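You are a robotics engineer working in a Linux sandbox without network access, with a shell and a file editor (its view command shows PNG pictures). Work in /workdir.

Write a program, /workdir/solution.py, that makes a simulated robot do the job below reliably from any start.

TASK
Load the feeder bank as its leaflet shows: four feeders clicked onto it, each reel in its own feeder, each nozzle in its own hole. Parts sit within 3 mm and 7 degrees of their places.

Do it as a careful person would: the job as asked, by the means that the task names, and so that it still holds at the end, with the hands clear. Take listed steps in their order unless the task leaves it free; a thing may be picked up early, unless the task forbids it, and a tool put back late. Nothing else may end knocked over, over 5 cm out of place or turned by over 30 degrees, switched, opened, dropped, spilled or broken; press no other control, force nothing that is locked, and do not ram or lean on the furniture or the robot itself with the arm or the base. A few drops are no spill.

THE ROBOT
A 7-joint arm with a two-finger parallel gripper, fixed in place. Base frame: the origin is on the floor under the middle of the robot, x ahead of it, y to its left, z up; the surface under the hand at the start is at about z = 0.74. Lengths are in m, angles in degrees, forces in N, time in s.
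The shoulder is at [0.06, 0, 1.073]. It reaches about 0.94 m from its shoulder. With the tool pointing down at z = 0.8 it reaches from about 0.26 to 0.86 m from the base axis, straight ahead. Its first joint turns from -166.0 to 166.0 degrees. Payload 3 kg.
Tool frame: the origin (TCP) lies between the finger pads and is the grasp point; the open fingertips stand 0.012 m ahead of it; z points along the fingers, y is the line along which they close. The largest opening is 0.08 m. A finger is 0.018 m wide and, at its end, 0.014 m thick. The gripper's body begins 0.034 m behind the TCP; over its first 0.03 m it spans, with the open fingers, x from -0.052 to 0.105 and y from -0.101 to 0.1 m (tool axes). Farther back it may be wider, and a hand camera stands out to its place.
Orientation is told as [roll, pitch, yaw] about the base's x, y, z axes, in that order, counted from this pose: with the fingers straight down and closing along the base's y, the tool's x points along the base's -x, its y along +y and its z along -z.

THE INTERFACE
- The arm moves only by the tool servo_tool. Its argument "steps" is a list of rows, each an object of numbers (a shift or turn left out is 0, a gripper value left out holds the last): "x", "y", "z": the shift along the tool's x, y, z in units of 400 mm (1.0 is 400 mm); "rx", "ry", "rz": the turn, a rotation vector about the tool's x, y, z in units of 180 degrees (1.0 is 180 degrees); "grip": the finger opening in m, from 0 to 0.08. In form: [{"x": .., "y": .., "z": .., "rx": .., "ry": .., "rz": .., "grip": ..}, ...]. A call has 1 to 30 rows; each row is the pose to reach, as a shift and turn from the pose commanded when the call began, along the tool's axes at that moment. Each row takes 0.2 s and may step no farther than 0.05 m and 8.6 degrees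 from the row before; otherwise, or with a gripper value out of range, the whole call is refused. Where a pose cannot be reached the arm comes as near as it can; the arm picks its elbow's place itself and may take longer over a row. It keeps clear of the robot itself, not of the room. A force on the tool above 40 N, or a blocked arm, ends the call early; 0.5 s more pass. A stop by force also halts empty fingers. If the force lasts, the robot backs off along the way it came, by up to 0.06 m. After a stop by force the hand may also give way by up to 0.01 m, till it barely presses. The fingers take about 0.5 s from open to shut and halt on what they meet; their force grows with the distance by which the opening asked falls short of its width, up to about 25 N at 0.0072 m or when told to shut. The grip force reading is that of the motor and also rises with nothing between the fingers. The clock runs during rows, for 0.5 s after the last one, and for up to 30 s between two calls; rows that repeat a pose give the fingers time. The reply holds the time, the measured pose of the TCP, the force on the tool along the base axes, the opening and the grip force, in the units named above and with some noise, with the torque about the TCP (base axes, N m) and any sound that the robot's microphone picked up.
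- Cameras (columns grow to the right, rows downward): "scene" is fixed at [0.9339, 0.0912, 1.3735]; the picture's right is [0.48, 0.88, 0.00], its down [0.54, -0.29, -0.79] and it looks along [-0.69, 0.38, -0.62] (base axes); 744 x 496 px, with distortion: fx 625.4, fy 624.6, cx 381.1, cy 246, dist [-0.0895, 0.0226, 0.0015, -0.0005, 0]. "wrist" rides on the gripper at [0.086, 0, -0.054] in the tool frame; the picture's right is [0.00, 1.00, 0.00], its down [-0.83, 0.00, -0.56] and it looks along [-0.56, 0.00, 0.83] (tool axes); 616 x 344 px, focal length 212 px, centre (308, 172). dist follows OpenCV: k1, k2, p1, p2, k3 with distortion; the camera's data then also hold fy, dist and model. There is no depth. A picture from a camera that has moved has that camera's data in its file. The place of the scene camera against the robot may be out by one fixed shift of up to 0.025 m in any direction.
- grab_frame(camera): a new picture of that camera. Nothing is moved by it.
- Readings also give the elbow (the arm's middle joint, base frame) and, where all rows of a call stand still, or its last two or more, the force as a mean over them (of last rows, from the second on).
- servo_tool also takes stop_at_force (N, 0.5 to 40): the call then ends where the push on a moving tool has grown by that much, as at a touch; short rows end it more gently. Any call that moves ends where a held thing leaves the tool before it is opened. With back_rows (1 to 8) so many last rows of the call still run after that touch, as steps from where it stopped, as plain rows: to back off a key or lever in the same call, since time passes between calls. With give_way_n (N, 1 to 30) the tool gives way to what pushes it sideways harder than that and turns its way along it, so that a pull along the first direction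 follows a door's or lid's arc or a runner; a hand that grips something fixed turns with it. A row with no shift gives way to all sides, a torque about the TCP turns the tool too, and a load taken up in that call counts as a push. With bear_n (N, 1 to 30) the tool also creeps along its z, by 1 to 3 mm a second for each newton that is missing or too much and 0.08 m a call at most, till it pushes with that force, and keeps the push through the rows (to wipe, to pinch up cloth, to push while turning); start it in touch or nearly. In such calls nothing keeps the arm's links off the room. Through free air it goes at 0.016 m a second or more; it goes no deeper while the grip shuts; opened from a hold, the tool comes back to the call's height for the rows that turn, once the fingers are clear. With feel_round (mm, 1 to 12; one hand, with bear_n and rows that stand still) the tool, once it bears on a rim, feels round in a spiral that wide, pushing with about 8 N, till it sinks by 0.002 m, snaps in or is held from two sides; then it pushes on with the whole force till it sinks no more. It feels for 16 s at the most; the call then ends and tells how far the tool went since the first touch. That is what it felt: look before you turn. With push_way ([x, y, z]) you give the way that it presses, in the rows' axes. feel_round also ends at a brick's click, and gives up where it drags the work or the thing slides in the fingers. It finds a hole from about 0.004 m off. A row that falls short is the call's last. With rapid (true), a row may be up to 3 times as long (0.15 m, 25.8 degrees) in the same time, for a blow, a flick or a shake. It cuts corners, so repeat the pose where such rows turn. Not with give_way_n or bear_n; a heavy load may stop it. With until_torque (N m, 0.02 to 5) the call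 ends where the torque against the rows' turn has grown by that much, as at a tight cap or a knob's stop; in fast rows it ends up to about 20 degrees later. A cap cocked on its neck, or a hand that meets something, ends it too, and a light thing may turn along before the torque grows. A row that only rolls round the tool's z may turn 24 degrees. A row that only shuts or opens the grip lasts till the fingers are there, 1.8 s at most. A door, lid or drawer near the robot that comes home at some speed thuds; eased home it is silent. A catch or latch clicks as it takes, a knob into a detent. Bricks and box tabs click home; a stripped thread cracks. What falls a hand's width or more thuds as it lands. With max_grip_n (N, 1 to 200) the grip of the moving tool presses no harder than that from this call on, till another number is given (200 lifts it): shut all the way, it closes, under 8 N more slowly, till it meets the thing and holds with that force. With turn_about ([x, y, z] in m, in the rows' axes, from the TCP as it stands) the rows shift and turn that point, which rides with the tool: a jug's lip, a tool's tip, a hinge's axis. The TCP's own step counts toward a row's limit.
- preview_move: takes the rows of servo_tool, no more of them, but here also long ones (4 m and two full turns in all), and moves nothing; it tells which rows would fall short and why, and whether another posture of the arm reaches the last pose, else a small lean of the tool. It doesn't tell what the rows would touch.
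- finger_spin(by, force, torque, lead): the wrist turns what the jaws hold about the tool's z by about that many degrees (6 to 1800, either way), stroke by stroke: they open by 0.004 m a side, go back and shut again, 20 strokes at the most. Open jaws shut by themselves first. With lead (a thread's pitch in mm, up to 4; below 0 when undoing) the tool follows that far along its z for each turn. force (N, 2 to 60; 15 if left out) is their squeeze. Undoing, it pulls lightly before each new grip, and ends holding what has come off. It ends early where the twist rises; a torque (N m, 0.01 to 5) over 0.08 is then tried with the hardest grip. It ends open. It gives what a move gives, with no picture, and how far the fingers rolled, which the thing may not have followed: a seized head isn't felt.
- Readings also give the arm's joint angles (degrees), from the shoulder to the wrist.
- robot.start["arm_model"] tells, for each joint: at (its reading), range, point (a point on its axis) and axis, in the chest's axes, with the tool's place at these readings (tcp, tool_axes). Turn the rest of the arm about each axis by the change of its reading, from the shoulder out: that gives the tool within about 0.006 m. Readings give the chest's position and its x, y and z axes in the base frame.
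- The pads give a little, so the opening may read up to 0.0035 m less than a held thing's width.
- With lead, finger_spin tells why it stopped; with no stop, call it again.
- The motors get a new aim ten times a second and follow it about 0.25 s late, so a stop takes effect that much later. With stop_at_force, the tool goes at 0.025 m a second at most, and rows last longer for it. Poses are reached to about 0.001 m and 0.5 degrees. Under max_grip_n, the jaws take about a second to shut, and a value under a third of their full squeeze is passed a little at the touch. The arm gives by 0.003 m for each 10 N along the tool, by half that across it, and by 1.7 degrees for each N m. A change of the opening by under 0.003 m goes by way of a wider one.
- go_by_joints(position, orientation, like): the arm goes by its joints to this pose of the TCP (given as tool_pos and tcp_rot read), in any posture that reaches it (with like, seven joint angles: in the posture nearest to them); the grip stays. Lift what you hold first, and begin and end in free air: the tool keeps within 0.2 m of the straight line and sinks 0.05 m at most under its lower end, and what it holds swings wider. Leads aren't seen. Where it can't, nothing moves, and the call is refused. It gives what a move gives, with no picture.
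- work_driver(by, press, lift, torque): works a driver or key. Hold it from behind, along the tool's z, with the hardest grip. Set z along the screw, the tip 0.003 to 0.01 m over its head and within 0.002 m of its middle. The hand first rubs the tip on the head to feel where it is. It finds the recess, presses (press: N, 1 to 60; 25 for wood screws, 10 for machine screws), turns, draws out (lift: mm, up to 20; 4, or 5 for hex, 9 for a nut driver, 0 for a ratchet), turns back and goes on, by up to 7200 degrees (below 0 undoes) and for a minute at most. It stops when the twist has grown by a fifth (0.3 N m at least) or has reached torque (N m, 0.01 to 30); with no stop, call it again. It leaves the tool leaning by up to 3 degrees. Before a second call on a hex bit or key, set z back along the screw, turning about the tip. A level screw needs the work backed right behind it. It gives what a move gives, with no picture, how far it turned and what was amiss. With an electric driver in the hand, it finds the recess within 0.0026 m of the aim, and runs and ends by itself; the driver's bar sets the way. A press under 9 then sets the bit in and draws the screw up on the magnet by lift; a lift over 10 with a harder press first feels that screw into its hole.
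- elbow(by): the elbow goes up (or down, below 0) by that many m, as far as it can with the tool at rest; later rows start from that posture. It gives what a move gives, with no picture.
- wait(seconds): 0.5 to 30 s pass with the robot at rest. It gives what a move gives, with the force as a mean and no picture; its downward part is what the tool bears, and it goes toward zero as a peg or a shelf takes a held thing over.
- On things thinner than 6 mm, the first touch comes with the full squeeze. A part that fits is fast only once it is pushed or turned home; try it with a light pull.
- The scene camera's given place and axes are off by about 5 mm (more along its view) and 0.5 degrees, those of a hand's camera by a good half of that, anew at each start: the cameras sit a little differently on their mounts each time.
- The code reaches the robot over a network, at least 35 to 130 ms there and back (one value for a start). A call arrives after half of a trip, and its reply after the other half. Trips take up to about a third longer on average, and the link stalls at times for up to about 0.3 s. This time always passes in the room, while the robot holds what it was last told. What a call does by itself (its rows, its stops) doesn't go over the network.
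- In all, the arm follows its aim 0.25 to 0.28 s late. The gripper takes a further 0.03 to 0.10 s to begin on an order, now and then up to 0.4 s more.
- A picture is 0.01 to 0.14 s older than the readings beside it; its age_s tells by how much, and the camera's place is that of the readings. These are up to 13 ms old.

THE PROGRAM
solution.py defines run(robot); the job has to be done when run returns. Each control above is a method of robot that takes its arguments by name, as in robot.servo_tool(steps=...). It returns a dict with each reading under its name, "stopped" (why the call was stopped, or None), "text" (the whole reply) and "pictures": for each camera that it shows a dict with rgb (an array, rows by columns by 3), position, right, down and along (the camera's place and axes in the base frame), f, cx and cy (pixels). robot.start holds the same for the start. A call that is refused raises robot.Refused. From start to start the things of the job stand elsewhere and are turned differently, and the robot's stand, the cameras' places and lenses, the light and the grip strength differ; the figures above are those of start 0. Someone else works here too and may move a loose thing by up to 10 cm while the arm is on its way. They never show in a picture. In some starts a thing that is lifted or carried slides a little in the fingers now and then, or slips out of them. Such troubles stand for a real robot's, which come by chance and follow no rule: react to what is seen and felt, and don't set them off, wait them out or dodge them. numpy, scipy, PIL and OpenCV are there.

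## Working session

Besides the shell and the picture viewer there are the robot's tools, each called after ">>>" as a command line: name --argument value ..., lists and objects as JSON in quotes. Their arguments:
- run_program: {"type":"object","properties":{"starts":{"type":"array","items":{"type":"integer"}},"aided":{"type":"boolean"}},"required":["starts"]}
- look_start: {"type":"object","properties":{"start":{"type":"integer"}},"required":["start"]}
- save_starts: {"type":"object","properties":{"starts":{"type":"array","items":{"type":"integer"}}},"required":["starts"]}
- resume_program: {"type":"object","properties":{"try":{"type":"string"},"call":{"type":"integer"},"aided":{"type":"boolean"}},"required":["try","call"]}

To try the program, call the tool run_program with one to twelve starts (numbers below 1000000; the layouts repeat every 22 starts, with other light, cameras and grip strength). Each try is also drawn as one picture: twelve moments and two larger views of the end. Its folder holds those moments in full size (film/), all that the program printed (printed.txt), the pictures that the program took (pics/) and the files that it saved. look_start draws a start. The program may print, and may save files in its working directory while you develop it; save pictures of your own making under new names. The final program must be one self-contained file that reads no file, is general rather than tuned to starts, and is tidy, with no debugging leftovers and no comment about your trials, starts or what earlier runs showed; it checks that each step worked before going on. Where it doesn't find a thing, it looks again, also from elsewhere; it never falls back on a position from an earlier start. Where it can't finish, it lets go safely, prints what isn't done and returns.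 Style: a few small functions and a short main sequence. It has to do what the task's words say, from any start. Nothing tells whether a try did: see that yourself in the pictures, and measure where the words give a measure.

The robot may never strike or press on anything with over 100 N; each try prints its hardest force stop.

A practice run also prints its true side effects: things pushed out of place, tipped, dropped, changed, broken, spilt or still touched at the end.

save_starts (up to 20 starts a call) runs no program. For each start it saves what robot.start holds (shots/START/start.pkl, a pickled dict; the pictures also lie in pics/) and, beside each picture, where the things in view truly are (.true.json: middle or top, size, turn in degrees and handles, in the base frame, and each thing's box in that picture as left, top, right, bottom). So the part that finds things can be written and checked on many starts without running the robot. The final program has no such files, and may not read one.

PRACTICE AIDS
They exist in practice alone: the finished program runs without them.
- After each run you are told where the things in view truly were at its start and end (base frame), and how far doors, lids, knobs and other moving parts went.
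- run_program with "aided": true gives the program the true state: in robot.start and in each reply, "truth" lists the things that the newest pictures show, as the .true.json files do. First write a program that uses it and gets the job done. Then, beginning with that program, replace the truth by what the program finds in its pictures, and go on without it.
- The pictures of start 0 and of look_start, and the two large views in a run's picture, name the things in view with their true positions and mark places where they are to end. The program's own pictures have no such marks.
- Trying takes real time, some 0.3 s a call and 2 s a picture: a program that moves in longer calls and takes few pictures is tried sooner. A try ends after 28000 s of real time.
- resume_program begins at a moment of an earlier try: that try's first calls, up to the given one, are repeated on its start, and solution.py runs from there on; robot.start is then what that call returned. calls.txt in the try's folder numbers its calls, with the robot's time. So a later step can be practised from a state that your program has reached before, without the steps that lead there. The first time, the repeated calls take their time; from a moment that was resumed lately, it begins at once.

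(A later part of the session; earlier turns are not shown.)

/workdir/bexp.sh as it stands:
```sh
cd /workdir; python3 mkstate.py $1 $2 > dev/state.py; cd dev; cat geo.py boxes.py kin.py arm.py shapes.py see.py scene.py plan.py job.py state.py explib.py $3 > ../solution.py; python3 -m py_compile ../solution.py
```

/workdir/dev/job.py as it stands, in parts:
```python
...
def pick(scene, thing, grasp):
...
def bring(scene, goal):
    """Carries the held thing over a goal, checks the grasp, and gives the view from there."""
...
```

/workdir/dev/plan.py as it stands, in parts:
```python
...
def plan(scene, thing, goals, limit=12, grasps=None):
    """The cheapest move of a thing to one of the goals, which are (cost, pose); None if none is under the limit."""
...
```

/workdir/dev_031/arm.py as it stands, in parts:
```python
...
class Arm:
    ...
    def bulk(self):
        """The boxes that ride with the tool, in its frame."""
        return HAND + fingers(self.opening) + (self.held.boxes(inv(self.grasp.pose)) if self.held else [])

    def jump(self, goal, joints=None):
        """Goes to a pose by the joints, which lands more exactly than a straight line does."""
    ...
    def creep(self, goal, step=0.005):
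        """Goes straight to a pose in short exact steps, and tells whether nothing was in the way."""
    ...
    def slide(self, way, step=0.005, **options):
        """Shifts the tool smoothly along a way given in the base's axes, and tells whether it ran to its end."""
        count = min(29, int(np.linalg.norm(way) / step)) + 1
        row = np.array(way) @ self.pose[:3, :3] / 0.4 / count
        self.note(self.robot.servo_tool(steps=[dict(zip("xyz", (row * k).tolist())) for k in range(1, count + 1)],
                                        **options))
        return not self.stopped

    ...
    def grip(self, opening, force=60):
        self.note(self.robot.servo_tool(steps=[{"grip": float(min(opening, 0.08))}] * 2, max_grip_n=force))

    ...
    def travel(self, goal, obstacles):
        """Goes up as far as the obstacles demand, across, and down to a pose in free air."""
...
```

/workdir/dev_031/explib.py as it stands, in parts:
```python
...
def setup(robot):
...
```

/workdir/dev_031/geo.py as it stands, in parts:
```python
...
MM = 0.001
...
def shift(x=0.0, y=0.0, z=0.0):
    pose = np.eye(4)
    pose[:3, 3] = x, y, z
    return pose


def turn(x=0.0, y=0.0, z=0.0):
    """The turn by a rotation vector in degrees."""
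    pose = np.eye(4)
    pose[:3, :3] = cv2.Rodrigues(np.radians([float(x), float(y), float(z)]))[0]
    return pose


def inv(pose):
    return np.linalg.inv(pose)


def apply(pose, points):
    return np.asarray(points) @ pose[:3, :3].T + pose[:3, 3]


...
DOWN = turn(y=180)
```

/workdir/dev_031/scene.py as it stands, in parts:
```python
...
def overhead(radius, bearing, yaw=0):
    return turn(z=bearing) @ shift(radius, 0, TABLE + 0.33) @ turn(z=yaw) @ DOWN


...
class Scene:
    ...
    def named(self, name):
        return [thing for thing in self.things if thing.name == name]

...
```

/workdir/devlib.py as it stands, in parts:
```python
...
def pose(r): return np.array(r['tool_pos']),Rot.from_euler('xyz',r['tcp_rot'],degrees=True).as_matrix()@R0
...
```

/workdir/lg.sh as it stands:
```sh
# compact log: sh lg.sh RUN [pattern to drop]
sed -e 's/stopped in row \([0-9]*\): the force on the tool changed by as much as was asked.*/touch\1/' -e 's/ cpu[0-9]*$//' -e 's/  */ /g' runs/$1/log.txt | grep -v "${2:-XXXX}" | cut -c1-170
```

>>> run_program --starts '[52,53,54,55,56,57,58,59,60,61,62,63]' --aided true

```text
start 52: the program ran to its end; ended at 706 s after 493 calls; force stops 0; side effects: none; picture: runs/031_start52/film.png
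truly, at the start (base frame, m): feeder bank middle [0.599, 0.017, 0.751], turned -36.0 degrees; mini reel middle [0.803, -0.094, 0.793], turned -16.0 degrees; mini reel middle [0.738, -0.075, 0.793], turned -16.0 degrees; mini reel middle [0.836, -0.103, 0.793], turned -16.0 degrees; mini reel middle [0.77, -0.085, 0.793], turned -16.0 degrees; placer nozzle middle [0.823, -0.238, 0.756], turned -63.0 degrees; placer nozzle middle [0.574, -0.146, 0.756], turned -38.0 degrees; tape feeder middle [0.464, 0.208, 0.772], turned -45.0 degrees; tape feeder middle [0.488, 0.184, 0.772], turned -45.0 degrees; tape feeder middle [0.399, 0.212, 0.749], turned -40.0 degrees; tape feeder middle [0.536, 0.136, 0.772], turned -45.0 degrees; feeder stand middle [0.5, 0.172, 0.746], turned -45.0 degrees
truly, at the end (base frame, m): feeder bank middle [0.599, 0.017, 0.751], turned -36.0 degrees; mini reel middle [0.574, 0.075, 0.824], turned -36.0 degrees; mini reel middle [0.604, 0.054, 0.824], turned -36.0 degrees; mini reel middle [0.705, -0.067, 0.763], turned 164.0 degrees; mini reel middle [0.662, 0.012, 0.824], turned -36.0 degrees; placer nozzle middle [0.823, -0.238, 0.756], turned -63.0 degrees; placer nozzle middle [0.574, -0.146, 0.756], turned -38.0 degrees; tape feeder middle [0.562, 0.059, 0.781], turned -36.0 degrees; tape feeder middle [0.621, 0.017, 0.781], turned -36.0 degrees; tape feeder middle [0.65, -0.004, 0.781], turned -36.0 degrees; tape feeder middle [0.591, 0.038, 0.781], turned -36.0 degrees; reel stand middle [0.779, -0.119, 0.751], turned -16.0 degrees
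Looking again: the red reel is not between the fingers.
Looking again: no red reel can be taken to its place.
Looking again: no red reel can be taken to its place.
Looking again: no red reel can be taken to its place.
Not in place: red reel, green nozzle, orange nozzle.

start 53: the program ran to its end; ended at 684 s after 584 calls; force stops 0; side effects: none; picture: runs/031_start53/film.png
truly, at the start (base frame, m): feeder bank middle [0.619, 0.028, 0.751], turned -43.0 degrees; mini reel middle [0.742, -0.144, 0.793], turned -17.0 degrees; mini reel middle [0.677, -0.125, 0.793], turned -17.0 degrees; mini reel middle [0.774, -0.154, 0.793], turned -17.0 degrees; mini reel middle [0.709, -0.134, 0.793], turned -17.0 degrees; placer nozzle middle [0.879, -0.117, 0.756], turned -152.0 degrees; placer nozzle middle [0.495, -0.034, 0.756], turned 57.0 degrees; tape feeder middle [0.444, 0.242, 0.753], turned -144.0 degrees; tape feeder middle [0.456, 0.161, 0.772], turned -54.0 degrees; tape feeder middle [0.476, 0.134, 0.772], turned -54.0 degrees; tape feeder middle [0.496, 0.106, 0.772], turned -54.0 degrees; feeder stand middle [0.466, 0.147, 0.746], turned -54.0 degrees; feeder bank leaflet middle [0.749, 0.223, 0.873], turned -42.0 degrees
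truly, at the end (base frame, m): feeder bank middle [0.618, 0.028, 0.751], turned -43.0 degrees; mini reel middle [0.601, 0.089, 0.824], turned -43.0 degrees; mini reel middle [0.628, 0.064, 0.824], turned -43.0 degrees; mini reel middle [0.654, 0.04, 0.824], turned -43.0 degrees; mini reel middle [0.68, 0.015, 0.824], turned -43.0 degrees; placer nozzle middle [0.547, -0.014, 0.768], turned -57.0 degrees; placer nozzle middle [0.582, -0.047, 0.768], turned 59.0 degrees; tape feeder middle [0.614, 0.049, 0.781], turned -43.0 degrees; tape feeder middle [0.641, 0.025, 0.781], turned -43.0 degrees; tape feeder middle [0.588, 0.074, 0.781], turned -43.0 degrees; tape feeder middle [0.667, 0.0, 0.781], turned -43.0 degrees; reel stand middle [0.716, -0.169, 0.751], turned -17.0 degrees
Looking again: the views of the bank do not agree.
The bank is loaded.

start 54: the program ran to its end; ended at 523 s after 450 calls; force stops 0; side effects: none; picture: runs/031_start54/film.png
truly, at the start (base frame, m): feeder bank middle [0.352, 0.507, 0.751], turned -4.0 degrees; mini reel middle [0.56, 0.485, 0.793], turned -2.0 degrees; mini reel middle [0.492, 0.487, 0.793], turned -2.0 degrees; mini reel middle [0.593, 0.484, 0.793], turned -2.0 degrees; mini reel middle [0.526, 0.486, 0.793], turned -2.0 degrees; placer nozzle middle [0.485, 0.351, 0.756], turned 136.0 degrees; placer nozzle middle [0.464, 0.537, 0.756], turned 22.0 degrees; tape feeder middle [0.124, 0.535, 0.772], turned -1.0 degrees; tape feeder middle [0.158, 0.534, 0.772], turned -1.0 degrees; tape feeder middle [0.192, 0.533, 0.772], turned -1.0 degrees; tape feeder middle [0.226, 0.532, 0.772], turned -1.0 degrees; reel stand middle [0.542, 0.454, 0.751], turned -2.0 degrees; feeder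 stand middle [0.175, 0.534, 0.746], turned -1.0 degrees
truly, at the end (base frame, m): feeder bank middle [0.352, 0.507, 0.751], turned -4.0 degrees; mini reel middle [0.301, 0.543, 0.824], turned -4.0 degrees; mini reel middle [0.337, 0.541, 0.824], turned -4.0 degrees; mini reel middle [0.372, 0.538, 0.824], turned -4.0 degrees; mini reel middle [0.409, 0.536, 0.824], turned -4.0 degrees; placer nozzle middle [0.323, 0.43, 0.768], turned 131.0 degrees; placer nozzle middle [0.37, 0.426, 0.768], turned -71.0 degrees; tape feeder middle [0.371, 0.518, 0.781], turned -4.0 degrees; tape feeder middle [0.407, 0.516, 0.781], turned -4.0 degrees; tape feeder middle [0.299, 0.523, 0.781], turned -4.0 degrees; tape feeder middle [0.335, 0.521, 0.781], turned -4.0 degrees; reel stand middle [0.542, 0.454, 0.751], turned -2.0 degrees
The bank is loaded.

start 55: the program ran to its end; ended at 560 s after 495 calls; force stops 0; side effects: none; picture: runs/031_start55/film.png
truly, at the start (base frame, m): feeder bank middle [0.465, 0.457, 0.751], turned 0.0 degrees; mini reel middle [0.695, 0.459, 0.793], turned 10.0 degrees; mini reel middle [0.628, 0.447, 0.793], turned 10.0 degrees; mini reel middle [0.729, 0.465, 0.793], turned 10.0 degrees; mini reel middle [0.662, 0.453, 0.793], turned 10.0 degrees; placer nozzle middle [0.595, 0.466, 0.756], turned 89.0 degrees; placer nozzle middle [0.369, 0.338, 0.756], turned 170.0 degrees; tape feeder middle [0.231, 0.475, 0.772], turned 0.0 degrees; tape feeder middle [0.352, 0.296, 0.749], turned 0.0 degrees; tape feeder middle [0.299, 0.475, 0.772], turned 0.0 degrees; tape feeder middle [0.333, 0.475, 0.772], turned 0.0 degrees
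truly, at the end (base frame, m): feeder bank middle [0.465, 0.457, 0.751], turned 0.0 degrees; mini reel middle [0.41, 0.49, 0.824], turned 0.0 degrees; mini reel middle [0.446, 0.49, 0.824], turned 0.0 degrees; mini reel middle [0.483, 0.49, 0.824], turned 0.0 degrees; mini reel middle [0.519, 0.49, 0.824], turned 0.0 degrees; placer nozzle middle [0.441, 0.378, 0.768], turned -3.0 degrees; placer nozzle middle [0.489, 0.378, 0.768], turned -116.0 degrees; tape feeder middle [0.483, 0.47, 0.781], turned 0.0 degrees; tape feeder middle [0.447, 0.47, 0.781], turned 0.0 degrees; tape feeder middle [0.411, 0.47, 0.781], turned 0.0 degrees; tape feeder middle [0.519, 0.47, 0.781], turned 0.0 degrees; reel stand middle [0.684, 0.425, 0.751], turned 10.0 degrees
The bank is loaded.

start 56: the program ran to its end; ended at 516 s after 457 calls; force stops 0; side effects: none; picture: runs/031_start56/film.png
truly, at the start (base frame, m): feeder bank middle [0.466, 0.538, 0.751], turned 3.0 degrees; mini reel middle [0.656, 0.493, 0.793], turned 2.0 degrees; mini reel middle [0.588, 0.491, 0.793], turned 2.0 degrees; mini reel middle [0.69, 0.494, 0.793], turned 2.0 degrees; mini reel middle [0.622, 0.492, 0.793], turned 2.0 degrees; placer nozzle middle [0.749, 0.387, 0.756], turned -60.0 degrees; placer nozzle middle [0.737, 0.425, 0.756], turned 34.0 degrees; tape feeder middle [0.242, 0.535, 0.772], turned 1.0 degrees; tape feeder middle [0.276, 0.536, 0.772], turned 1.0 degrees; tape feeder middle [0.31, 0.537, 0.772], turned 1.0 degrees; tape feeder middle [0.344, 0.538, 0.772], turned 1.0 degrees; feeder stand middle [0.293, 0.537, 0.746], turned 1.0 degrees
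truly, at the end (base frame, m): feeder bank middle [0.465, 0.537, 0.751], turned 3.0 degrees; mini reel middle [0.41, 0.567, 0.824], turned 3.0 degrees; mini reel middle [0.446, 0.57, 0.824], turned 3.0 degrees; mini reel middle [0.482, 0.571, 0.824], turned 3.0 degrees; mini reel middle [0.518, 0.573, 0.824], turned 3.0 degrees; placer nozzle middle [0.446, 0.457, 0.768], turned 5.0 degrees; placer nozzle middle [0.493, 0.459, 0.768], turned 54.0 degrees; tape feeder middle [0.483, 0.551, 0.781], turned 3.0 degrees; tape feeder middle [0.411, 0.547, 0.781], turned 3.0 degrees; tape feeder middle [0.518, 0.553, 0.781], turned 3.0 degrees; tape feeder middle [0.447, 0.549, 0.781], turned 3.0 degrees; reel stand middle [0.64, 0.461, 0.751], turned 2.0 degrees; feeder bank leaflet middle [0.542, 0.748, 0.873], turned 0.0 degrees
The bank is loaded.

start 57: the program ran to its end; ended at 626 s after 499 calls; force stops 0; side effects: none; picture: runs/031_start57/film.png
truly, at the start (base frame, m): feeder bank middle [0.369, 0.44, 0.751], turned -168.0 degrees; mini reel middle [0.587, 0.51, 0.793], turned 6.0 degrees; mini reel middle [0.519, 0.503, 0.793], turned 6.0 degrees; mini reel middle [0.621, 0.514, 0.793], turned 6.0 degrees; mini reel middle [0.553, 0.507, 0.793], turned 6.0 degrees; placer nozzle middle [0.696, 0.594, 0.756], turned -8.0 degrees; placer nozzle middle [0.382, 0.665, 0.756], turned -81.0 degrees; tape feeder middle [0.135, 0.5, 0.772], turned 1.0 degrees; tape feeder middle [0.169, 0.501, 0.772], turned 1.0 degrees; tape feeder middle [0.203, 0.501, 0.772], turned 1.0 degrees; tape feeder middle [0.237, 0.502, 0.772], turned 1.0 degrees; feeder stand middle [0.186, 0.501, 0.746], turned 1.0 degrees
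truly, at the end (base frame, m): feeder bank middle [0.369, 0.44, 0.751], turned -168.0 degrees; mini reel middle [0.43, 0.415, 0.824], turned 12.0 degrees; mini reel middle [0.394, 0.408, 0.824], turned 12.0 degrees; mini reel middle [0.36, 0.401, 0.824], turned 12.0 degrees; mini reel middle [0.324, 0.393, 0.824], turned 12.0 degrees; placer nozzle middle [0.377, 0.522, 0.768], turned -101.0 degrees; placer nozzle middle [0.33, 0.513, 0.768], turned 81.0 degrees; tape feeder middle [0.389, 0.431, 0.781], turned -168.0 degrees; tape feeder middle [0.354, 0.424, 0.781], turned -168.0 degrees; tape feeder middle [0.425, 0.438, 0.781], turned -168.0 degrees; tape feeder middle [0.319, 0.416, 0.781], turned -168.0 degrees; reel stand middle [0.573, 0.478, 0.751], turned 6.0 degrees
The bank is loaded.

start 58: the program ran to its end; ended at 566 s after 472 calls; force stops 0; side effects: none; picture: runs/031_start58/film.png
truly, at the start (base frame, m): feeder bank middle [0.329, 0.454, 0.751], turned -34.0 degrees; mini reel middle [0.565, 0.358, 0.793], turned -56.0 degrees; mini reel middle [0.527, 0.414, 0.793], turned -56.0 degrees; mini reel middle [0.584, 0.329, 0.793], turned -56.0 degrees; mini reel middle [0.546, 0.386, 0.793], turned -56.0 degrees; placer nozzle middle [0.351, 0.31, 0.756], turned -46.0 degrees; placer nozzle middle [0.613, 0.278, 0.756], turned 130.0 degrees; tape feeder middle [0.216, 0.671, 0.772], turned -45.0 degrees; tape feeder middle [0.24, 0.647, 0.772], turned -45.0 degrees; tape feeder middle [0.264, 0.623, 0.772], turned -45.0 degrees; tape feeder middle [0.288, 0.599, 0.772], turned -45.0 degrees; reel stand middle [0.53, 0.354, 0.751], turned -56.0 degrees; feeder bank leaflet middle [0.54, 0.66, 0.873], turned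 -45.0 degrees; feeder stand middle [0.252, 0.635, 0.746], turned -45.0 degrees
truly, at the end (base frame, m): feeder bank middle [0.329, 0.453, 0.751], turned -34.0 degrees; mini reel middle [0.302, 0.511, 0.824], turned -33.0 degrees; mini reel middle [0.332, 0.491, 0.824], turned -33.0 degrees; mini reel middle [0.362, 0.471, 0.824], turned -33.0 degrees; mini reel middle [0.392, 0.451, 0.824], turned -33.0 degrees; placer nozzle middle [0.265, 0.401, 0.768], turned -47.0 degrees; placer nozzle middle [0.305, 0.374, 0.768], turned -94.0 degrees; tape feeder middle [0.381, 0.434, 0.781], turned -33.0 degrees; tape feeder middle [0.291, 0.494, 0.781], turned -34.0 degrees; tape feeder middle [0.321, 0.474, 0.781], turned -34.0 degrees; tape feeder middle [0.351, 0.454, 0.781], turned -34.0 degrees; feeder bank leaflet middle [0.54, 0.66, 0.873], turned -45.0 degrees; reel stand middle [0.53, 0.354, 0.751], turned -56.0 degrees
Looking again: the feeder is not between the fingers.
The bank is loaded.

start 59: the program ran to its end; ended at 531 s after 456 calls; force stops 0; side effects: none; picture: runs/031_start59/film.png
truly, at the start (base frame, m): feeder bank middle [0.153, 0.629, 0.751], turned -55.0 degrees; mini reel middle [0.327, 0.518, 0.793], turned -45.0 degrees; mini reel middle [0.279, 0.566, 0.793], turned -45.0 degrees; mini reel middle [0.352, 0.494, 0.793], turned -45.0 degrees; mini reel middle [0.303, 0.542, 0.793], turned -45.0 degrees; placer nozzle middle [0.392, 0.45, 0.756], turned 17.0 degrees; placer nozzle middle [0.419, 0.505, 0.756], turned 105.0 degrees; tape feeder middle [0.005, 0.824, 0.772], turned -51.0 degrees; tape feeder middle [0.026, 0.797, 0.772], turned -51.0 degrees; tape feeder middle [0.048, 0.771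, 0.772], turned -51.0 degrees; tape feeder middle [0.069, 0.744, 0.772], turned -51.0 degrees; reel stand middle [0.293, 0.508, 0.751], turned -45.0 degrees; feeder stand middle [0.037, 0.784, 0.746], turned -51.0 degrees
truly, at the end (base frame, m): feeder bank middle [0.152, 0.629, 0.751], turned -55.0 degrees; mini reel middle [0.148, 0.692, 0.824], turned -55.0 degrees; mini reel middle [0.169, 0.662, 0.824], turned -55.0 degrees; mini reel middle [0.19, 0.633, 0.824], turned -55.0 degrees; mini reel middle [0.21, 0.604, 0.824], turned -55.0 degrees; placer nozzle middle [0.073, 0.603, 0.768], turned 96.0 degrees; placer nozzle middle [0.101, 0.563, 0.768], turned 34.0 degrees; tape feeder middle [0.194, 0.592, 0.781], turned -55.0 degrees; tape feeder middle [0.132, 0.68, 0.781], turned -55.0 degrees; tape feeder middle [0.173, 0.621, 0.781], turned -55.0 degrees; tape feeder middle [0.152, 0.651, 0.781], turned -55.0 degrees; feeder bank leaflet middle [0.309, 0.807, 0.873], turned -45.0 degrees; reel stand middle [0.293, 0.508, 0.751], turned -45.0 degrees
The bank is loaded.

start 60: the program ran to its end; ended at 643 s after 544 calls; force stops 0; side effects: none; picture: runs/031_start60/film.png
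truly, at the start (base frame, m): feeder bank middle [0.457, 0.463, 0.751], turned 0.0 degrees; mini reel middle [0.691, 0.495, 0.793], turned -6.0 degrees; mini reel middle [0.624, 0.502, 0.793], turned -6.0 degrees; mini reel middle [0.725, 0.492, 0.793], turned -6.0 degrees; mini reel middle [0.658, 0.499, 0.793], turned -6.0 degrees; placer nozzle middle [0.595, 0.503, 0.756], turned -80.0 degrees; placer nozzle middle [0.751, 0.338, 0.756], turned -7.0 degrees; tape feeder middle [0.231, 0.493, 0.772], turned -1.0 degrees; tape feeder middle [0.265, 0.493, 0.772], turned -1.0 degrees; tape feeder middle [0.299, 0.492, 0.772], turned -1.0 degrees; tape feeder middle [0.574, 0.308, 0.749], turned -80.0 degrees; reel stand middle [0.671, 0.466, 0.751], turned -6.0 degrees
truly, at the end (base frame, m): feeder bank middle [0.457, 0.463, 0.751], turned 0.0 degrees; mini reel middle [0.403, 0.496, 0.824], turned 0.0 degrees; mini reel middle [0.439, 0.496, 0.824], turned 0.0 degrees; mini reel middle [0.475, 0.496, 0.824], turned 0.0 degrees; mini reel middle [0.511, 0.496, 0.824], turned 0.0 degrees; placer nozzle middle [0.433, 0.384, 0.768], turned -170.0 degrees; placer nozzle middle [0.481, 0.384, 0.768], turned 126.0 degrees; tape feeder middle [0.511, 0.476, 0.781], turned 0.0 degrees; tape feeder middle [0.403, 0.476, 0.781], turned 0.0 degrees; tape feeder middle [0.475, 0.476, 0.781], turned 0.0 degrees; tape feeder middle [0.439, 0.476, 0.781], turned 0.0 degrees; reel stand middle [0.671, 0.466, 0.751], turned -6.0 degrees
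Looking again: the feeder is not where it should be.
The bank is loaded.

start 61: the program ran to its end; ended at 654 s after 545 calls; force stops 0; side effects: none; picture: runs/031_start61/film.png
truly, at the start (base frame, m): feeder bank middle [0.361, 0.531, 0.751], turned -9.0 degrees; mini reel middle [0.589, 0.596, 0.793], turned -2.0 degrees; mini reel middle [0.521, 0.598, 0.793], turned -2.0 degrees; mini reel middle [0.623, 0.595, 0.793], turned -2.0 degrees; mini reel middle [0.555, 0.597, 0.793], turned -2.0 degrees; placer nozzle middle [0.335, 0.678, 0.756], turned 153.0 degrees; placer nozzle middle [0.686, 0.552, 0.756], turned 154.0 degrees; tape feeder middle [0.112, 0.601, 0.772], turned -2.0 degrees; tape feeder middle [0.146, 0.6, 0.772], turned -2.0 degrees; tape feeder middle [0.18, 0.599, 0.772], turned -2.0 degrees; tape feeder middle [0.214, 0.598, 0.772], turned -2.0 degrees; feeder stand middle [0.163, 0.599, 0.746], turned -2.0 degrees
truly, at the end (base frame, m): feeder bank middle [0.397, 0.576, 0.751], turned -11.0 degrees; mini reel middle [0.349, 0.619, 0.824], turned -11.0 degrees; mini reel middle [0.385, 0.612, 0.824], turned -11.0 degrees; mini reel middle [0.42, 0.606, 0.824], turned -11.0 degrees; mini reel middle [0.456, 0.599, 0.824], turned -11.0 degrees; placer nozzle middle [0.358, 0.503, 0.768], turned -69.0 degrees; placer nozzle middle [0.405, 0.494, 0.768], turned 172.0 degrees; tape feeder middle [0.417, 0.586, 0.781], turned -11.0 degrees; tape feeder middle [0.381, 0.593, 0.781], turned -11.0 degrees; tape feeder middle [0.346, 0.599, 0.781], turned -11.0 degrees; tape feeder middle [0.452, 0.579, 0.781], turned -11.0 degrees; reel stand middle [0.571, 0.565, 0.751], turned -2.0 degrees
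Looking again: the bank is not where it should be.
The bank is loaded.

start 62: the program ran to its end; ended at 1120 s after 879 calls; force stops 0; side effects: none; picture: runs/031_start62/film.png
truly, at the start (base frame, m): feeder bank middle [0.256, 0.606, 0.751], turned -43.0 degrees; mini reel middle [0.469, 0.518, 0.793], turned -45.0 degrees; mini reel middle [0.421, 0.566, 0.793], turned -45.0 degrees; mini reel middle [0.493, 0.494, 0.793], turned -45.0 degrees; mini reel middle [0.445, 0.542, 0.793], turned -45.0 degrees; placer nozzle middle [0.321, 0.751, 0.756], turned -176.0 degrees; placer nozzle middle [0.577, 0.445, 0.756], turned 45.0 degrees; tape feeder middle [0.055, 0.79, 0.749], turned -25.0 degrees; tape feeder middle [0.17, 0.785, 0.772], turned -45.0 degrees; tape feeder middle [0.194, 0.761, 0.772], turned -45.0 degrees; tape feeder middle [0.218, 0.737, 0.772], turned -45.0 degrees
truly, at the end (base frame, m): feeder bank middle [0.256, 0.606, 0.751], turned -43.0 degrees; mini reel middle [0.239, 0.668, 0.824], turned -43.0 degrees; mini reel middle [0.267, 0.642, 0.824], turned -43.0 degrees; mini reel middle [0.292, 0.618, 0.824], turned -43.0 degrees; mini reel middle [0.318, 0.594, 0.824], turned -43.0 degrees; placer nozzle middle [0.185, 0.565, 0.768], turned -122.0 degrees; placer nozzle middle [0.219, 0.532, 0.768], turned -89.0 degrees; tape feeder middle [0.252, 0.628, 0.781], turned -43.0 degrees; tape feeder middle [0.305, 0.578, 0.781], turned -43.0 degrees; tape feeder middle [0.278, 0.603, 0.781], turned -43.0 degrees; tape feeder middle [0.226, 0.652, 0.781], turned -43.0 degrees; reel stand middle [0.435, 0.508, 0.751], turned -45.0 degrees; feeder bank leaflet middle [0.469, 0.802, 0.873], turned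 -45.0 degrees
Looking again: it found no way there; nothing moved.
Looking again: the green nozzle is not where it should be.
Looking again: the green nozzle is not where it should be.
Looking again: the green nozzle is not where it should be.
The bank is loaded.

start 63: the program ran to its end; ended at 529 s after 487 calls; force stops 0; side effects: none; picture: runs/031_start63/film.png
truly, at the start (base frame, m): feeder bank middle [0.615, 0.11, 0.751], turned -44.0 degrees; mini reel middle [0.799, 0.001, 0.793], turned -48.0 degrees; mini reel middle [0.753, 0.051, 0.793], turned -48.0 degrees; mini reel middle [0.822, -0.024, 0.793], turned -48.0 degrees; mini reel middle [0.776, 0.026, 0.793], turned -48.0 degrees; placer nozzle middle [0.809, -0.124, 0.756], turned -166.0 degrees; placer nozzle middle [0.539, -0.026, 0.756], turned -48.0 degrees; tape feeder middle [0.469, 0.295, 0.772], turned -41.0 degrees; tape feeder middle [0.494, 0.273, 0.772], turned -41.0 degrees; tape feeder middle [0.52, 0.25, 0.772], turned -41.0 degrees; tape feeder middle [0.545, 0.228, 0.772], turned -41.0 degrees
truly, at the end (base frame, m): feeder bank middle [0.613, 0.109, 0.751], turned -44.0 degrees; mini reel middle [0.597, 0.171, 0.824], turned -44.0 degrees; mini reel middle [0.623, 0.146, 0.824], turned -44.0 degrees; mini reel middle [0.65, 0.121, 0.824], turned -44.0 degrees; mini reel middle [0.676, 0.096, 0.824], turned -44.0 degrees; placer nozzle middle [0.541, 0.069, 0.768], turned 105.0 degrees; placer nozzle middle [0.577, 0.036, 0.768], turned -31.0 degrees; tape feeder middle [0.609, 0.131, 0.781], turned -44.0 degrees; tape feeder middle [0.635, 0.106, 0.781], turned -44.0 degrees; tape feeder middle [0.583, 0.156, 0.781], turned -44.0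 degrees; tape feeder middle [0.662, 0.082, 0.781], turned -44.0 degrees; reel stand middle [0.765, -0.007, 0.751], turned -48.0 degrees; thumb nut middle [1.018, -0.303, 0.83], turned -45.0 degrees; feeder bank leaflet middle [0.791, 0.263, 0.873], turned -45.0 degrees
The bank is loaded.
```

```bash
cd /workdir; for s in 52 53 58 60 61; do echo "== $s"; sh lg.sh 031_start$s | grep -B4 -A3 "TROUBLE\|REFUSED" | grep -v "LET GO" | head -12 | cut -c1-150; done
```

```text
== 52
 408 507.1 fit yellow reel 0.63/61 [-0.2 -0.6 0.0] [-0.0 0.0 0.0] TRUE[-0.1 -0.6 0.1] yaw-36.0 tilt3
 408 507.1 MOUNT red reel cost 0.1 w11 g[0 0 41] lean 0/0 to [634 34 824]
 412 511.7 fit red reel 0.59/63 [0.4 0.3 0.0] [0.0 0.0 -0.5] TRUE[0.2 -0.3 0.0] yaw-16.0 tilt1
 423 523.5 . go_by [836.3 -102.2 990.0] F [-0.2 0.3 -0.3] w 0.0001 ['heard: thud'] 
 423 523.5 TROUBLE mount the red reel is not between the fingers ['mount', 'bring', 'travel', 'creep', 'jump', 'note']
 424 524.6 . servo [836.6 -102.2 993.9] F [0.1 -0.7 0.7] w 0.0001 ['heard: thud'] stopped in row 3: the held thing left the tool; the commanded pose i
 444 551.4 SURVEY 6 views; missing [] cpu143 banb:0.73 leal:0.65 fees:0.57 rees:0.52 feef:0.48 feef:0.45 feef:0.43 feef:0.39 whir:0.54 blur:0.47 yelr:
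 444 551.4 TROUBLE fill no red reel can be taken to its place ['fill']
 466 611.9 SURVEY 6 views; missing [] cpu178 banb:0.69 leal:0.66 fees:0.54 rees:0.54 feef:0.46 feef:0.41 feef:0.41 feef:0.36 whir:0.53 blur:0.47 yelr:
 466 611.9 TROUBLE fill no red reel can be taken to its place ['fill']
 488 671.3 SURVEY 6 views; missing [] cpu203 banb:0.74 leal:0.64 fees:0.57 rees:0.57 feef:0.48 feef:0.43 feef:0.42 feef:0.38 whir:0.50 blur:0.47 yelr:
 488 671.3 TROUBLE fill no red reel can be taken to its place ['fill']
== 53
 6 5.6 fit bank 0.24/172 [-0.4 -0.9 0.3] [0.0 0.0 -1.0] TRUE[-106.9 -332.8 -0.3] yaw-43.0 tilt0
 6 5.6 fit bank 0.25/172 [1.7 0.6 -0.0] [0.0 -0.0 -1.3] TRUE[18.4 -208.4 0.1] yaw-43.0 tilt0
 6 5.6 fit bank 0.52/125 [-0.8 0.5 0.6] [-0.0 0.0 2.1] TRUE[-6.5 15.5 -0.6] yaw-43.0 tilt0
 37 57.9 TROUBLE calibrate the views of the bank do not agree ['calibrate']
 46 70.6 fit bank 0.91/172 [-2.0 -0.5 1.5] [0.0 0.0 2.0] TRUE[3.1 -2.6 -1.5] yaw-43.0 tilt0
 76 118.7 mount [88.2 -3.1 -52.8] [-26.98 -27.06 86.80] bank [618.6 27.5 762.2] yaw-42.8 up[0.00 0.00 1.00] 0.97
== 58
 138 187.2 fit feeder 0.54/272 [-0.1 -0.2 0.1] [0.0 -0.0 0.0] TRUE[0.3 0.1 0.1] yaw-33.0 tilt0
 138 187.2 MOUNT feeder cost 0.6 w18 g[0 -5 41] lean 0/0 to [381 435 762]
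 141 190.8 fit feeder 0.57/273 [-0.8 0.7 0.1] [0.0 -0.0 0.2] TRUE[0.3 -0.2 0.1] yaw-45.0 tilt0
 150 200.6 . servo [212.2 667.1 820.2] F [0.8 -1.0 0.5] w 0.0 [] stopped in row 7: the held thing left the tool; the commanded pose is now the me 
 150 200.6 TROUBLE pick the feeder is not between the fingers ['pick', 'slide', 'note']
 169 227.8 SURVEY 6 views; missing [] cpu77 banb:0.78 leal:0.75 fees:0.71 rees:0.71 feef:0.55 feef:0.50 feef:0.49 feef:0.49 whir:0.59 blur:0.53 yelr:0
 169 227.8 MOUNT feeder cost 0.8 w18 g[0 -5 45] lean 0/0 to [381 434 762]
== 60
 35 49.9 mount [85.8 -2.0 -49.0] [-26.66 -26.79 87.08] bank [457.6 463.2 762.1] yaw-0.2 up[-0.00 0.00 1.00] 0.96
 35 49.9 SURVEY 9 views; missing [] cpu79 leal:0.66 banb:0.96 fees:0.51 rees:0.56 feef:0.51 feef:0.48 feef:0.44 feef:0.81 whir:0.65 blur:0.62 yelr:0.7
 35 49.9 ASIDE feeder cost 3.6 w45 g[-8 -36 22] lean 18/72 to [448 295 816]
 40 85.3 fit feeder 0.15/227 [0.0 -2.9 0.2] [0.2 -0.0 0.0] TRUE[-0.3 -5.4 31.7] yaw-95.0 tilt90
 40 85.3 TROUBLE pick the feeder is not where it should be ['pick', 'confirm']
 60 110.3 SURVEY 6 views; missing [] cpu129 banb:0.94 leal:0.64 fees:0.61 rees:0.68 feef:0.50 feef:0.49 feef:0.43 feef:0.72 whir:0.63 blur:0.70 yelr:0
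 60 110.3 ASIDE feeder cost 3.5 w45 g[-8 -36 22] lean 18/72 to [448 325 816]
== 61
 75 131.4 MOUNT feeder cost 0.9 w18 g[0 -5 41] lean 0/0 to [345 547 762]
 81 143.7 fit feeder 0.55/265 [0.1 0.3 0.0] [0.0 -0.0 -0.0] TRUE[-0.2 -0.2 0.1] yaw-2.0 tilt0
 96 158.7 fit feeder hand 0.67/107 [0.4 -0.5 0.1] [-0.0 0.0 0.1] TRUE[-0.9 -0.3 0.6] yaw-9.0 tilt1
 97 159.9 fit bank 0.03/132 [-0.4 -0.1 0.0] [-0.0 -0.0 -0.1] TRUE[29.0 49.9 -0.0] yaw-11.0 tilt0
 97 159.9 TROUBLE mount the bank is not where it should be ['mount', 'confirm']
 103 166.1 fit feeder hand 0.51/106 [0.3 -0.1 -0.0] [0.4 0.1 0.1] TRUE[-0.5 -0.4 -0.3] yaw-1.0 tilt0
 114 177.3 . servo [112.0 596.7 799.9] F [-0.6 0.1 -1.3] w 0.0178 [] touch8 
```

```bash
cd /workdir && sh lg.sh 031_start62 'fit bank\|LET GO' | grep -v "reel \|'heard: snap\|'heard: pop" | cut -c1-150 | head -60
```

```text
 2 1.0 REFUSED go_by_joints it found no way there; nothing moved
 38 58.5 mount [87.6 0.5 -56.2] [-26.98 -27.09 87.13] bank [256.2 606.4 761.9] yaw-43.1 up[-0.00 0.00 1.00] 0.90
 59 114.2 SURVEY 15 views; missing [] cpu89 leal:0.78 banb:0.90 fees:0.57 rees:0.57 feef:0.46 feef:0.45 feef:0.44 feef:0.66 whir:0.62 blur:0.41 yelr:0
 59 114.2 ASIDE green nozzle cost 2.5 w8 g[0 0 34] lean 1/0 to [546 236 740]
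 64 132.1 fit green nozzle 0.52/29 [0.2 -0.1 0.0] [0.0 -0.0 0.1] TRUE[-0.4 0.3 0.3] yaw-176.0 tilt0
 82 152.1 fit green nozzle hand 0.35/11 [0.2 -0.1 -0.0] [-0.0 -0.9 -0.0] TRUE[-0.1 0.4 0.2] yaw-99.0 tilt1
 93 164.5 . servo [546.7 236.3 774.1] F [-0.4 -0.7 0.0] w 0.0081 [] touch15 
 101 171.0 fit green nozzle 0.01/30 [-0.1 -0.1 -0.0] [0.0 0.0 0.0] TRUE[20.4 -8.4 -8.0] yaw-173.0 tilt90
 101 171.0 TROUBLE set_aside the green nozzle is not where it should be ['set_aside', 'put_down', 'confirm']
 122 200.6 SURVEY 6 views; missing [] cpu114 banb:0.87 leal:0.79 fees:0.67 rees:0.64 feef:0.44 feef:0.42 feef:0.41 feef:0.67 whir:0.57 blur:0.42 yelr:
 122 200.6 ASIDE feeder cost 5.8 w45 g[-7 62 22] lean 15/15 to [527 135 749]
 127 229.8 fit feeder 0.56/130 [0.1 0.9 1.4] [0.9 0.0 -0.0] TRUE[-0.3 -0.2 -0.2] yaw-25.0 tilt90
 144 249.9 fit feeder hand 0.72/93 [4.9 -1.8 -0.0] [0.0 -0.0 3.6] TRUE[-3.7 1.3 0.1] yaw-180.0 tilt91
 155 262.6 . servo [513.9 202.9 757.6] F [-0.5 -0.1 -1.9] w 0.0419 [] touch14 
 163 269.3 fit feeder 0.65/131 [0.1 1.9 1.0] [-1.3 0.0 -0.0] TRUE[-0.1 -0.9 0.6] yaw38.0 tilt90
 163 269.3 ASIDE feeder cost 2.6 w45 g[-8 -36 22] lean 30/60 to [565 135 816]
 170 282.6 fit feeder 0.79/207 [0.0 -0.3 -0.9] [0.1 -0.0 -0.0] TRUE[-0.1 -0.5 1.5] yaw38.0 tilt90
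 186 302.1 fit feeder hand 0.41/96 [-2.4 2.2 0.0] [0.1 -0.0 -4.1] TRUE[2.9 -1.6 0.4] yaw60.0 tilt88
 197 314.4 . servo [542.0 139.9 852.5] F [0.7 0.2 -0.7] w 0.0456 [] touch14 
 205 321.1 fit feeder 0.45/183 [2.8 0.1 1.7] [-0.0 0.8 -0.0] TRUE[-2.8 -0.1 1.2] yaw60.0 tilt90
 205 321.1 MOUNT feeder cost 0.6 w18 g[0 -5 41] lean 75/15 to [252 628 762]
 218 337.9 fit feeder 0.48/280 [-1.9 -0.1 0.8] [0.0 -1.4 -0.0] TRUE[-0.4 -0.0 0.4] yaw60.0 tilt90
 236 358.3 fit feeder hand 0.54/119 [0.2 1.5 0.4] [1.6 0.1 0.1] TRUE[-0.2 -0.5 -0.8] yaw-43.0 tilt1
 252 375.4 fit feeder 0.47/271 [0.0 -0.1 0.1] [-0.0 0.0 0.4] TRUE[0.0 0.2 0.0] yaw-43.0 tilt0
 252 375.4 MOUNT feeder cost 1.5 w18 g[0 -5 41] lean 0/0 to [278 603 762]
 256 381.9 fit feeder 0.50/265 [-0.5 0.0 0.0] [0.0 0.0 0.6] TRUE[0.1 0.4 -0.2] yaw-45.0 tilt0
 272 398.6 fit feeder hand 0.56/112 [0.2 -0.0 -0.3] [0.6 0.0 0.0] TRUE[0.5 -0.3 -0.3] yaw-43.0 tilt0
 288 413.7 fit feeder 0.59/274 [0.6 0.4 0.1] [0.0 0.0 0.1] TRUE[-0.5 -0.7 0.1] yaw-43.0 tilt0
 288 413.7 MOUNT feeder cost 0.6 w18 g[0 -5 41] lean 0/0 to [226 653 762]
 291 417.1 fit feeder 0.57/273 [-0.2 -0.0 0.1] [0.0 -0.0 1.0] TRUE[-0.1 0.3 -0.1] yaw-45.0 tilt0
 307 433.0 fit feeder hand 0.68/111 [0.3 -0.1 0.5] [0.3 0.0 0.1] TRUE[-0.2 0.4 -0.4] yaw-43.0 tilt0
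 315 441.7 . servo [222.6 649.5 803.9] F [0.6 -0.1 0.7] w 0.0178 [] touch9 
 323 448.7 fit feeder 0.59/273 [0.9 -0.7 0.1] [0.0 -0.0 0.0] TRUE[-0.2 0.5 1.0] yaw-43.0 tilt1
 323 448.7 MOUNT feeder cost 1.1 w18 g[0 -5 41] lean 0/0 to [304 579 762]
 327 453.7 fit feeder 0.55/274 [-1.1 0.3 0.0] [0.0 -0.0 0.5] TRUE[0.1 0.2 0.1] yaw-45.0 tilt0
 344 471.7 fit feeder hand 0.59/111 [0.2 0.0 -0.3] [0.1 0.0 0.1] TRUE[-0.7 -0.8 0.4] yaw-43.0 tilt0
 360 487.3 fit feeder 0.59/272 [1.0 0.2 0.1] [0.0 -0.0 0.0] TRUE[-0.1 -0.4 0.1] yaw-43.0 tilt0
 360 487.3 SECURE clicks 2 done 4
 375 504.9 . servo [274.8 600.2 816.4] F [-0.4 -0.2 0.8] w 0.0001 [] touch7 
 416 550.1 . servo [267.8 643.2 865.7] F [-0.9 0.0 1.2] w 0.0109 [] touch14 
 424 556.7 SECURE clicks 3 done 5
 463 599.7 . servo [240.3 668.5 865.3] F [0.8 -0.2 0.9] w 0.0111 [] touch14 
 499 638.1 . servo [318.6 594.8 865.3] F [0.4 -0.2 -0.3] w 0.0103 [] touch15 
 537 675.7 . servo [292.5 619.1 865.4] F [0.2 0.9 0.5] w 0.0106 [] touch15 
 545 682.3 PROP green nozzle cost 3.0 w16 g[0 8 11] lean 1/0 to [352 425 757]
 552 691.8 fit green nozzle 0.40/32 [-0.0 -0.0 -0.2] [-0.0 0.4 -0.1] TRUE[-0.3 0.4 -0.1] yaw-173.0 tilt90
 571 716.1 fit green nozzle hand 0.13/14 [-0.0 0.8 -1.4] [-0.7 -0.0 -0.0] TRUE[-0.4 -1.1 1.2] yaw131.0 tilt90
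 589 735.8 fit green nozzle hand 0.32/7 [-0.0 -1.7 1.2] [-1.6 -0.0 0.0] TRUE[-0.4 0.8 -1.8] yaw79.0 tilt3
 600 748.0 . servo [546.6 152.3 760.2] F [-0.2 0.7 1.1] w 0.0148 [] touch14 
 608 754.5 fit green nozzle 0.01/24 [0.0 -0.0 -0.0] [0.0 0.0 0.0] TRUE[6.4 25.0 -8.0] yaw168.0 tilt90
 608 754.5 TROUBLE prop_up the green nozzle is not where it should be ['prop_up', 'put_down', 'confirm']
 627 780.5 SURVEY 6 views; missing [] cpu163 banb:0.79 leal:0.74 fees:0.62 rees:0.60 feef:0.46 feef:0.44 feef:0.43 feef:0.39 whir:0.50 blur:0.47 yelr:
 627 780.5 PROP green nozzle cost 3.9 w16 g[0 8 11] lean 0/0 to [352 426 757]
 637 821.7 fit green nozzle 0.43/32 [-0.9 -0.0 -0.1] [-0.0 0.8 -0.1] TRUE[0.1 -0.7 -0.5] yaw168.0 tilt90
 656 845.9 fit green nozzle hand 0.20/14 [0.0 1.1 0.7] [2.3 -0.0 -0.0] TRUE[-0.4 -0.8 -5.0] yaw98.0 tilt86
 674 865.7 fit green nozzle hand 0.18/7 [0.0 -1.0 0.2] [1.2 0.0 0.0] TRUE[0.1 3.6 -3.6] yaw-78.0 tilt10
 685 877.3 . servo [516.1 302.2 762.7] F [-0.2 -0.1 0.2] w 0.0145 [] touch11 
 693 883.9 fit green nozzle 0.04/24 [0.3 0.8 -0.0] [-0.0 0.0 0.0] TRUE[-1.5 -19.7 -8.0] yaw-1.0 tilt90
 693 883.9 TROUBLE prop_up the green nozzle is not where it should be ['prop_up', 'put_down', 'confirm']
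 712 909.1 SURVEY 6 views; missing [] cpu191 banb:0.78 leal:0.83 fees:0.61 rees:0.60 feef:0.46 feef:0.43 feef:0.43 feef:0.36 whir:0.48 blur:0.48 yelr:
```

```bash
cd /workdir && for s in 52 53 54 55 56 57 58 59 60 61 62 63; do echo -n "$s:$(( $(grep -o "heard: [a-z, ]*" runs/031_start$s/log.txt | grep -o snap | wc -l) - $(grep -o "heard: [a-z, ]*" runs/031_start$s/log.txt | grep -o pop | wc -l) )) "; done; echo; cat > dev/exp11.py <<'E'
def run(robot):
    spy,arm,sc,L,T=setup(robot)
    t = sc.named('white reel')[0]
    m = plan(sc, t, [(0, shift(0.36, 0.345, 0.791))])
    pick(sc, t, m.grasp); bring(sc, m.goal)
    G=shift(.33,.36,.745)@turn(y=25)@shift(z=.05)@m.grasp.pose; G=G if G[:3,1]@arm.pose[:3,1]>0 else G@turn(z=180); arm.jump(shift(z=.03)@G); arm.jump(G); arm.held = None; arm.grip(0.08); arm.slide([0, 0, 0.12])
    def where(tag=''):
        spy.grab_frame(camera='wrist'); x=min([x for x in spy.truth if x['name']=='mini reel'],key=lambda x:x['centre'][1]); s=[x['centre'] for x in spy.truth if x['name']=='feeder stand']
        print('    truth',tag,x['centre'],x['tilt'],s,file=_log,flush=True); return x['centre']
    arm.travel(overhead(.5,45),sc.bulk(t)); c=where()
    wall=sc.named('feeder stand')[0].pose@shift(.07,0,-.013); wall=wall if wall[0,0]>0 else sc.named('feeder stand')[0].pose@turn(z=180)@shift(.07,0,-.013)
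    u=apply(inv(wall),c); wall=wall@shift(y=u[1]); spy.ref=wall
    def hand(x,z): return wall@shift(x+.009,0,z+.0125)@turn(z=180)@DOWN
    arm.grip(.03); arm.travel(hand(u[0]+.056,.07),sc.bulk(t)); arm.creep(hand(u[0]+.056,.005),.02); L('down')
    for x in np.arange(u[0]+.05,.1,-.005): arm.jump(hand(x,.005))
    L('near'); where()
    R=.1
    for k in range(12):
        R-=.0007; arm.jump(hand(R,.005))
        if arm.force@wall[:3,0]>4: break
    L(f'R{R*1000:.1f}'); where()
    for a in np.radians(np.arange(2,91,4)):
        s,c=np.sin(a),np.cos(a); arm.jump(hand(R*c+.006*s,R*s+.005*c)); f=arm.force@wall[:3,:3]@[c,0,s]
        R+=(f-5)*(.15+.15*s*s)*MM*.7; L(f'{np.degrees(a):.0f} {R*1000:.1f}')
        if round(np.degrees(a))%12==6: where()
    arm.slide([0,0,.03],.002); L('up'); where()
E
sh bexp.sh 019_start44 268 exp11.py
```

```text
52:4 53:4 54:4 55:4 56:4 57:4 58:4 59:4 60:4 61:4 62:4 63:4 
```

>>> resume_program --try "019_start44" --call 286 --aided true

```text
start 44: the program ran to its end; ended at 454 s after 81 calls; force stops 0; side effects: none; picture: runs/032_start44/film.png
truly, at the start (base frame, m): feeder bank middle [0.365, 0.507, 0.751], turned 0.0 degrees; mini reel middle [0.594, 0.543, 0.793], turned 8.0 degrees; mini reel middle [0.527, 0.534, 0.793], turned 8.0 degrees; mini reel middle [0.628, 0.547, 0.793], turned 8.0 degrees; mini reel middle [0.561, 0.538, 0.793], turned 8.0 degrees; placer nozzle middle [0.603, 0.408, 0.756], turned 84.0 degrees; placer nozzle middle [0.326, 0.628, 0.756], turned 79.0 degrees; tape feeder middle [0.148, 0.395, 0.772], turned -1.0 degrees; tape feeder middle [0.182, 0.394, 0.772], turned -1.0 degrees; tape feeder middle [0.216, 0.394, 0.772], turned -1.0 degrees; tape feeder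 middle [0.25, 0.393, 0.772], turned -1.0 degrees; feeder stand middle [0.199, 0.394, 0.746], turned -1.0 degrees
truly, at the end (base frame, m): feeder bank middle [0.365, 0.506, 0.751], turned 0.0 degrees; mini reel middle [0.594, 0.543, 0.793], turned 8.0 degrees; mini reel middle [0.41, 0.342, 0.746], turned 166.0 degrees; mini reel middle [0.628, 0.547, 0.793], turned 8.0 degrees; mini reel middle [0.561, 0.538, 0.793], turned 8.0 degrees; placer nozzle middle [0.603, 0.408, 0.756], turned 84.0 degrees; placer nozzle middle [0.475, 0.347, 0.756], turned -71.0 degrees; tape feeder middle [0.419, 0.519, 0.781], turned 0.0 degrees; tape feeder middle [0.383, 0.519, 0.781], turned 0.0 degrees; tape feeder middle [0.311, 0.52, 0.781], turned 0.0 degrees; tape feeder middle [0.347, 0.52, 0.781], turned 0.0 degrees; feeder stand middle [0.199, 0.394, 0.746], turned -1.0 degrees; reel stand middle [0.582, 0.509, 0.751], turned 8.0 degrees; feeder bank leaflet middle [0.365, 0.749, 0.873], turned 0.0 degrees
```

```bash
cd /workdir && sed -e 's/ r\[[^]]*\]//' -e 's/ M\[.*//' runs/032_start44/log.txt
```

```text
    truth  [0.357, 0.356, 0.746] 90 [[0.199, 0.394, 0.746]]
 37 down       t423.6 p[154.5 2.2 28.4] F[-6.5 -4.6 21.8]
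 45 near       t430.5 p[121.6 1.1 27.8] F[14.1 -3.0 20.1]
    truth  [0.41, 0.342, 0.746] 90 [[0.199, 0.394, 0.746]]
 47 R99.3      t431.4 p[117.8 1.3 27.9] F[13.7 -2.6 19.4]
    truth  [0.41, 0.342, 0.746] 90 [[0.199, 0.394, 0.746]]
 49 2 99.9     t432.2 p[114.5 0.7 28.8] F[10.1 -4.4 15.0]
 50 6 99.8     t433.1 p[111.6 0.3 31.1] F[3.6 -3.0 6.9]
    truth  [0.41, 0.342, 0.746] 90 [[0.199, 0.394, 0.746]]
 52 10 99.3    t433.9 p[108.2 0.4 34.6] F[0.2 0.3 -0.7]
 53 14 98.7    t434.8 p[107.0 0.4 41.3] F[-0.4 -0.3 -0.7]
 54 18 98.1    t435.6 p[104.6 -0.7 47.6] F[0.1 1.1 -0.2]
    truth  [0.41, 0.342, 0.746] 90 [[0.199, 0.394, 0.746]]
 56 22 97.4    t436.5 p[102.3 0.0 54.1] F[-0.4 0.3 -0.4]
 57 26 96.8    t437.3 p[99.3 -0.5 59.2] F[-0.2 -0.2 0.1]
 58 30 96.2    t438.1 p[95.4 0.5 64.9] F[-0.1 -0.5 0.9]
    truth  [0.41, 0.342, 0.746] 90 [[0.199, 0.394, 0.746]]
 60 34 95.3    t438.9 p[92.1 -0.2 70.6] F[-0.9 0.4 -1.1]
 61 38 94.6    t439.7 p[87.2 -0.2 74.7] F[0.2 1.4 -0.5]
 62 42 93.8    t440.5 p[83.7 0.1 79.7] F[0.1 0.8 0.1]
    truth  [0.41, 0.342, 0.746] 90 [[0.199, 0.394, 0.746]]
 64 46 93.0    t441.4 p[78.4 0.1 83.0] F[-0.1 0.1 -0.1]
 65 50 92.0    t442.2 p[73.1 -0.2 86.8] F[-0.3 0.6 -0.7]
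 66 54 91.2    t443.0 p[68.1 0.0 89.5] F[-0.2 0.3 -0.0]
    truth  [0.41, 0.342, 0.746] 90 [[0.199, 0.394, 0.746]]
 68 58 90.2    t443.9 p[62.0 0.2 92.6] F[-0.2 -0.0 -0.1]
 69 62 89.2    t444.7 p[56.8 0.3 94.8] F[-0.7 -0.1 0.1]
 70 66 88.2    t445.5 p[50.6 -0.4 96.2] F[-0.2 0.5 -0.2]
    truth  [0.41, 0.342, 0.746] 90 [[0.199, 0.394, 0.746]]
 72 70 87.1    t446.4 p[44.6 -0.3 97.0] F[-0.8 -0.2 -0.6]
 73 74 85.9    t447.1 p[38.7 0.3 97.8] F[0.0 -0.2 -0.8]
 74 78 84.8    t447.9 p[32.6 0.1 97.4] F[-0.8 -0.3 -0.2]
    truth  [0.41, 0.342, 0.746] 90 [[0.199, 0.394, 0.746]]
 76 82 83.9    t448.8 p[26.8 0.1 97.1] F[0.0 -0.2 0.7]
 77 86 82.8    t449.6 p[21.2 0.3 96.2] F[-0.4 0.1 -0.1]
 78 90 81.7    t450.4 p[14.4 -0.5 95.0] F[-0.0 1.0 -0.3]
    truth  [0.41, 0.342, 0.746] 90 [[0.199, 0.394, 0.746]]
 80 up         t454.2 p[15.0 0.5 125.2] F[0.3 -0.4 -0.2]
    truth  [0.41, 0.342, 0.746] 90 [[0.199, 0.394, 0.746]]
```

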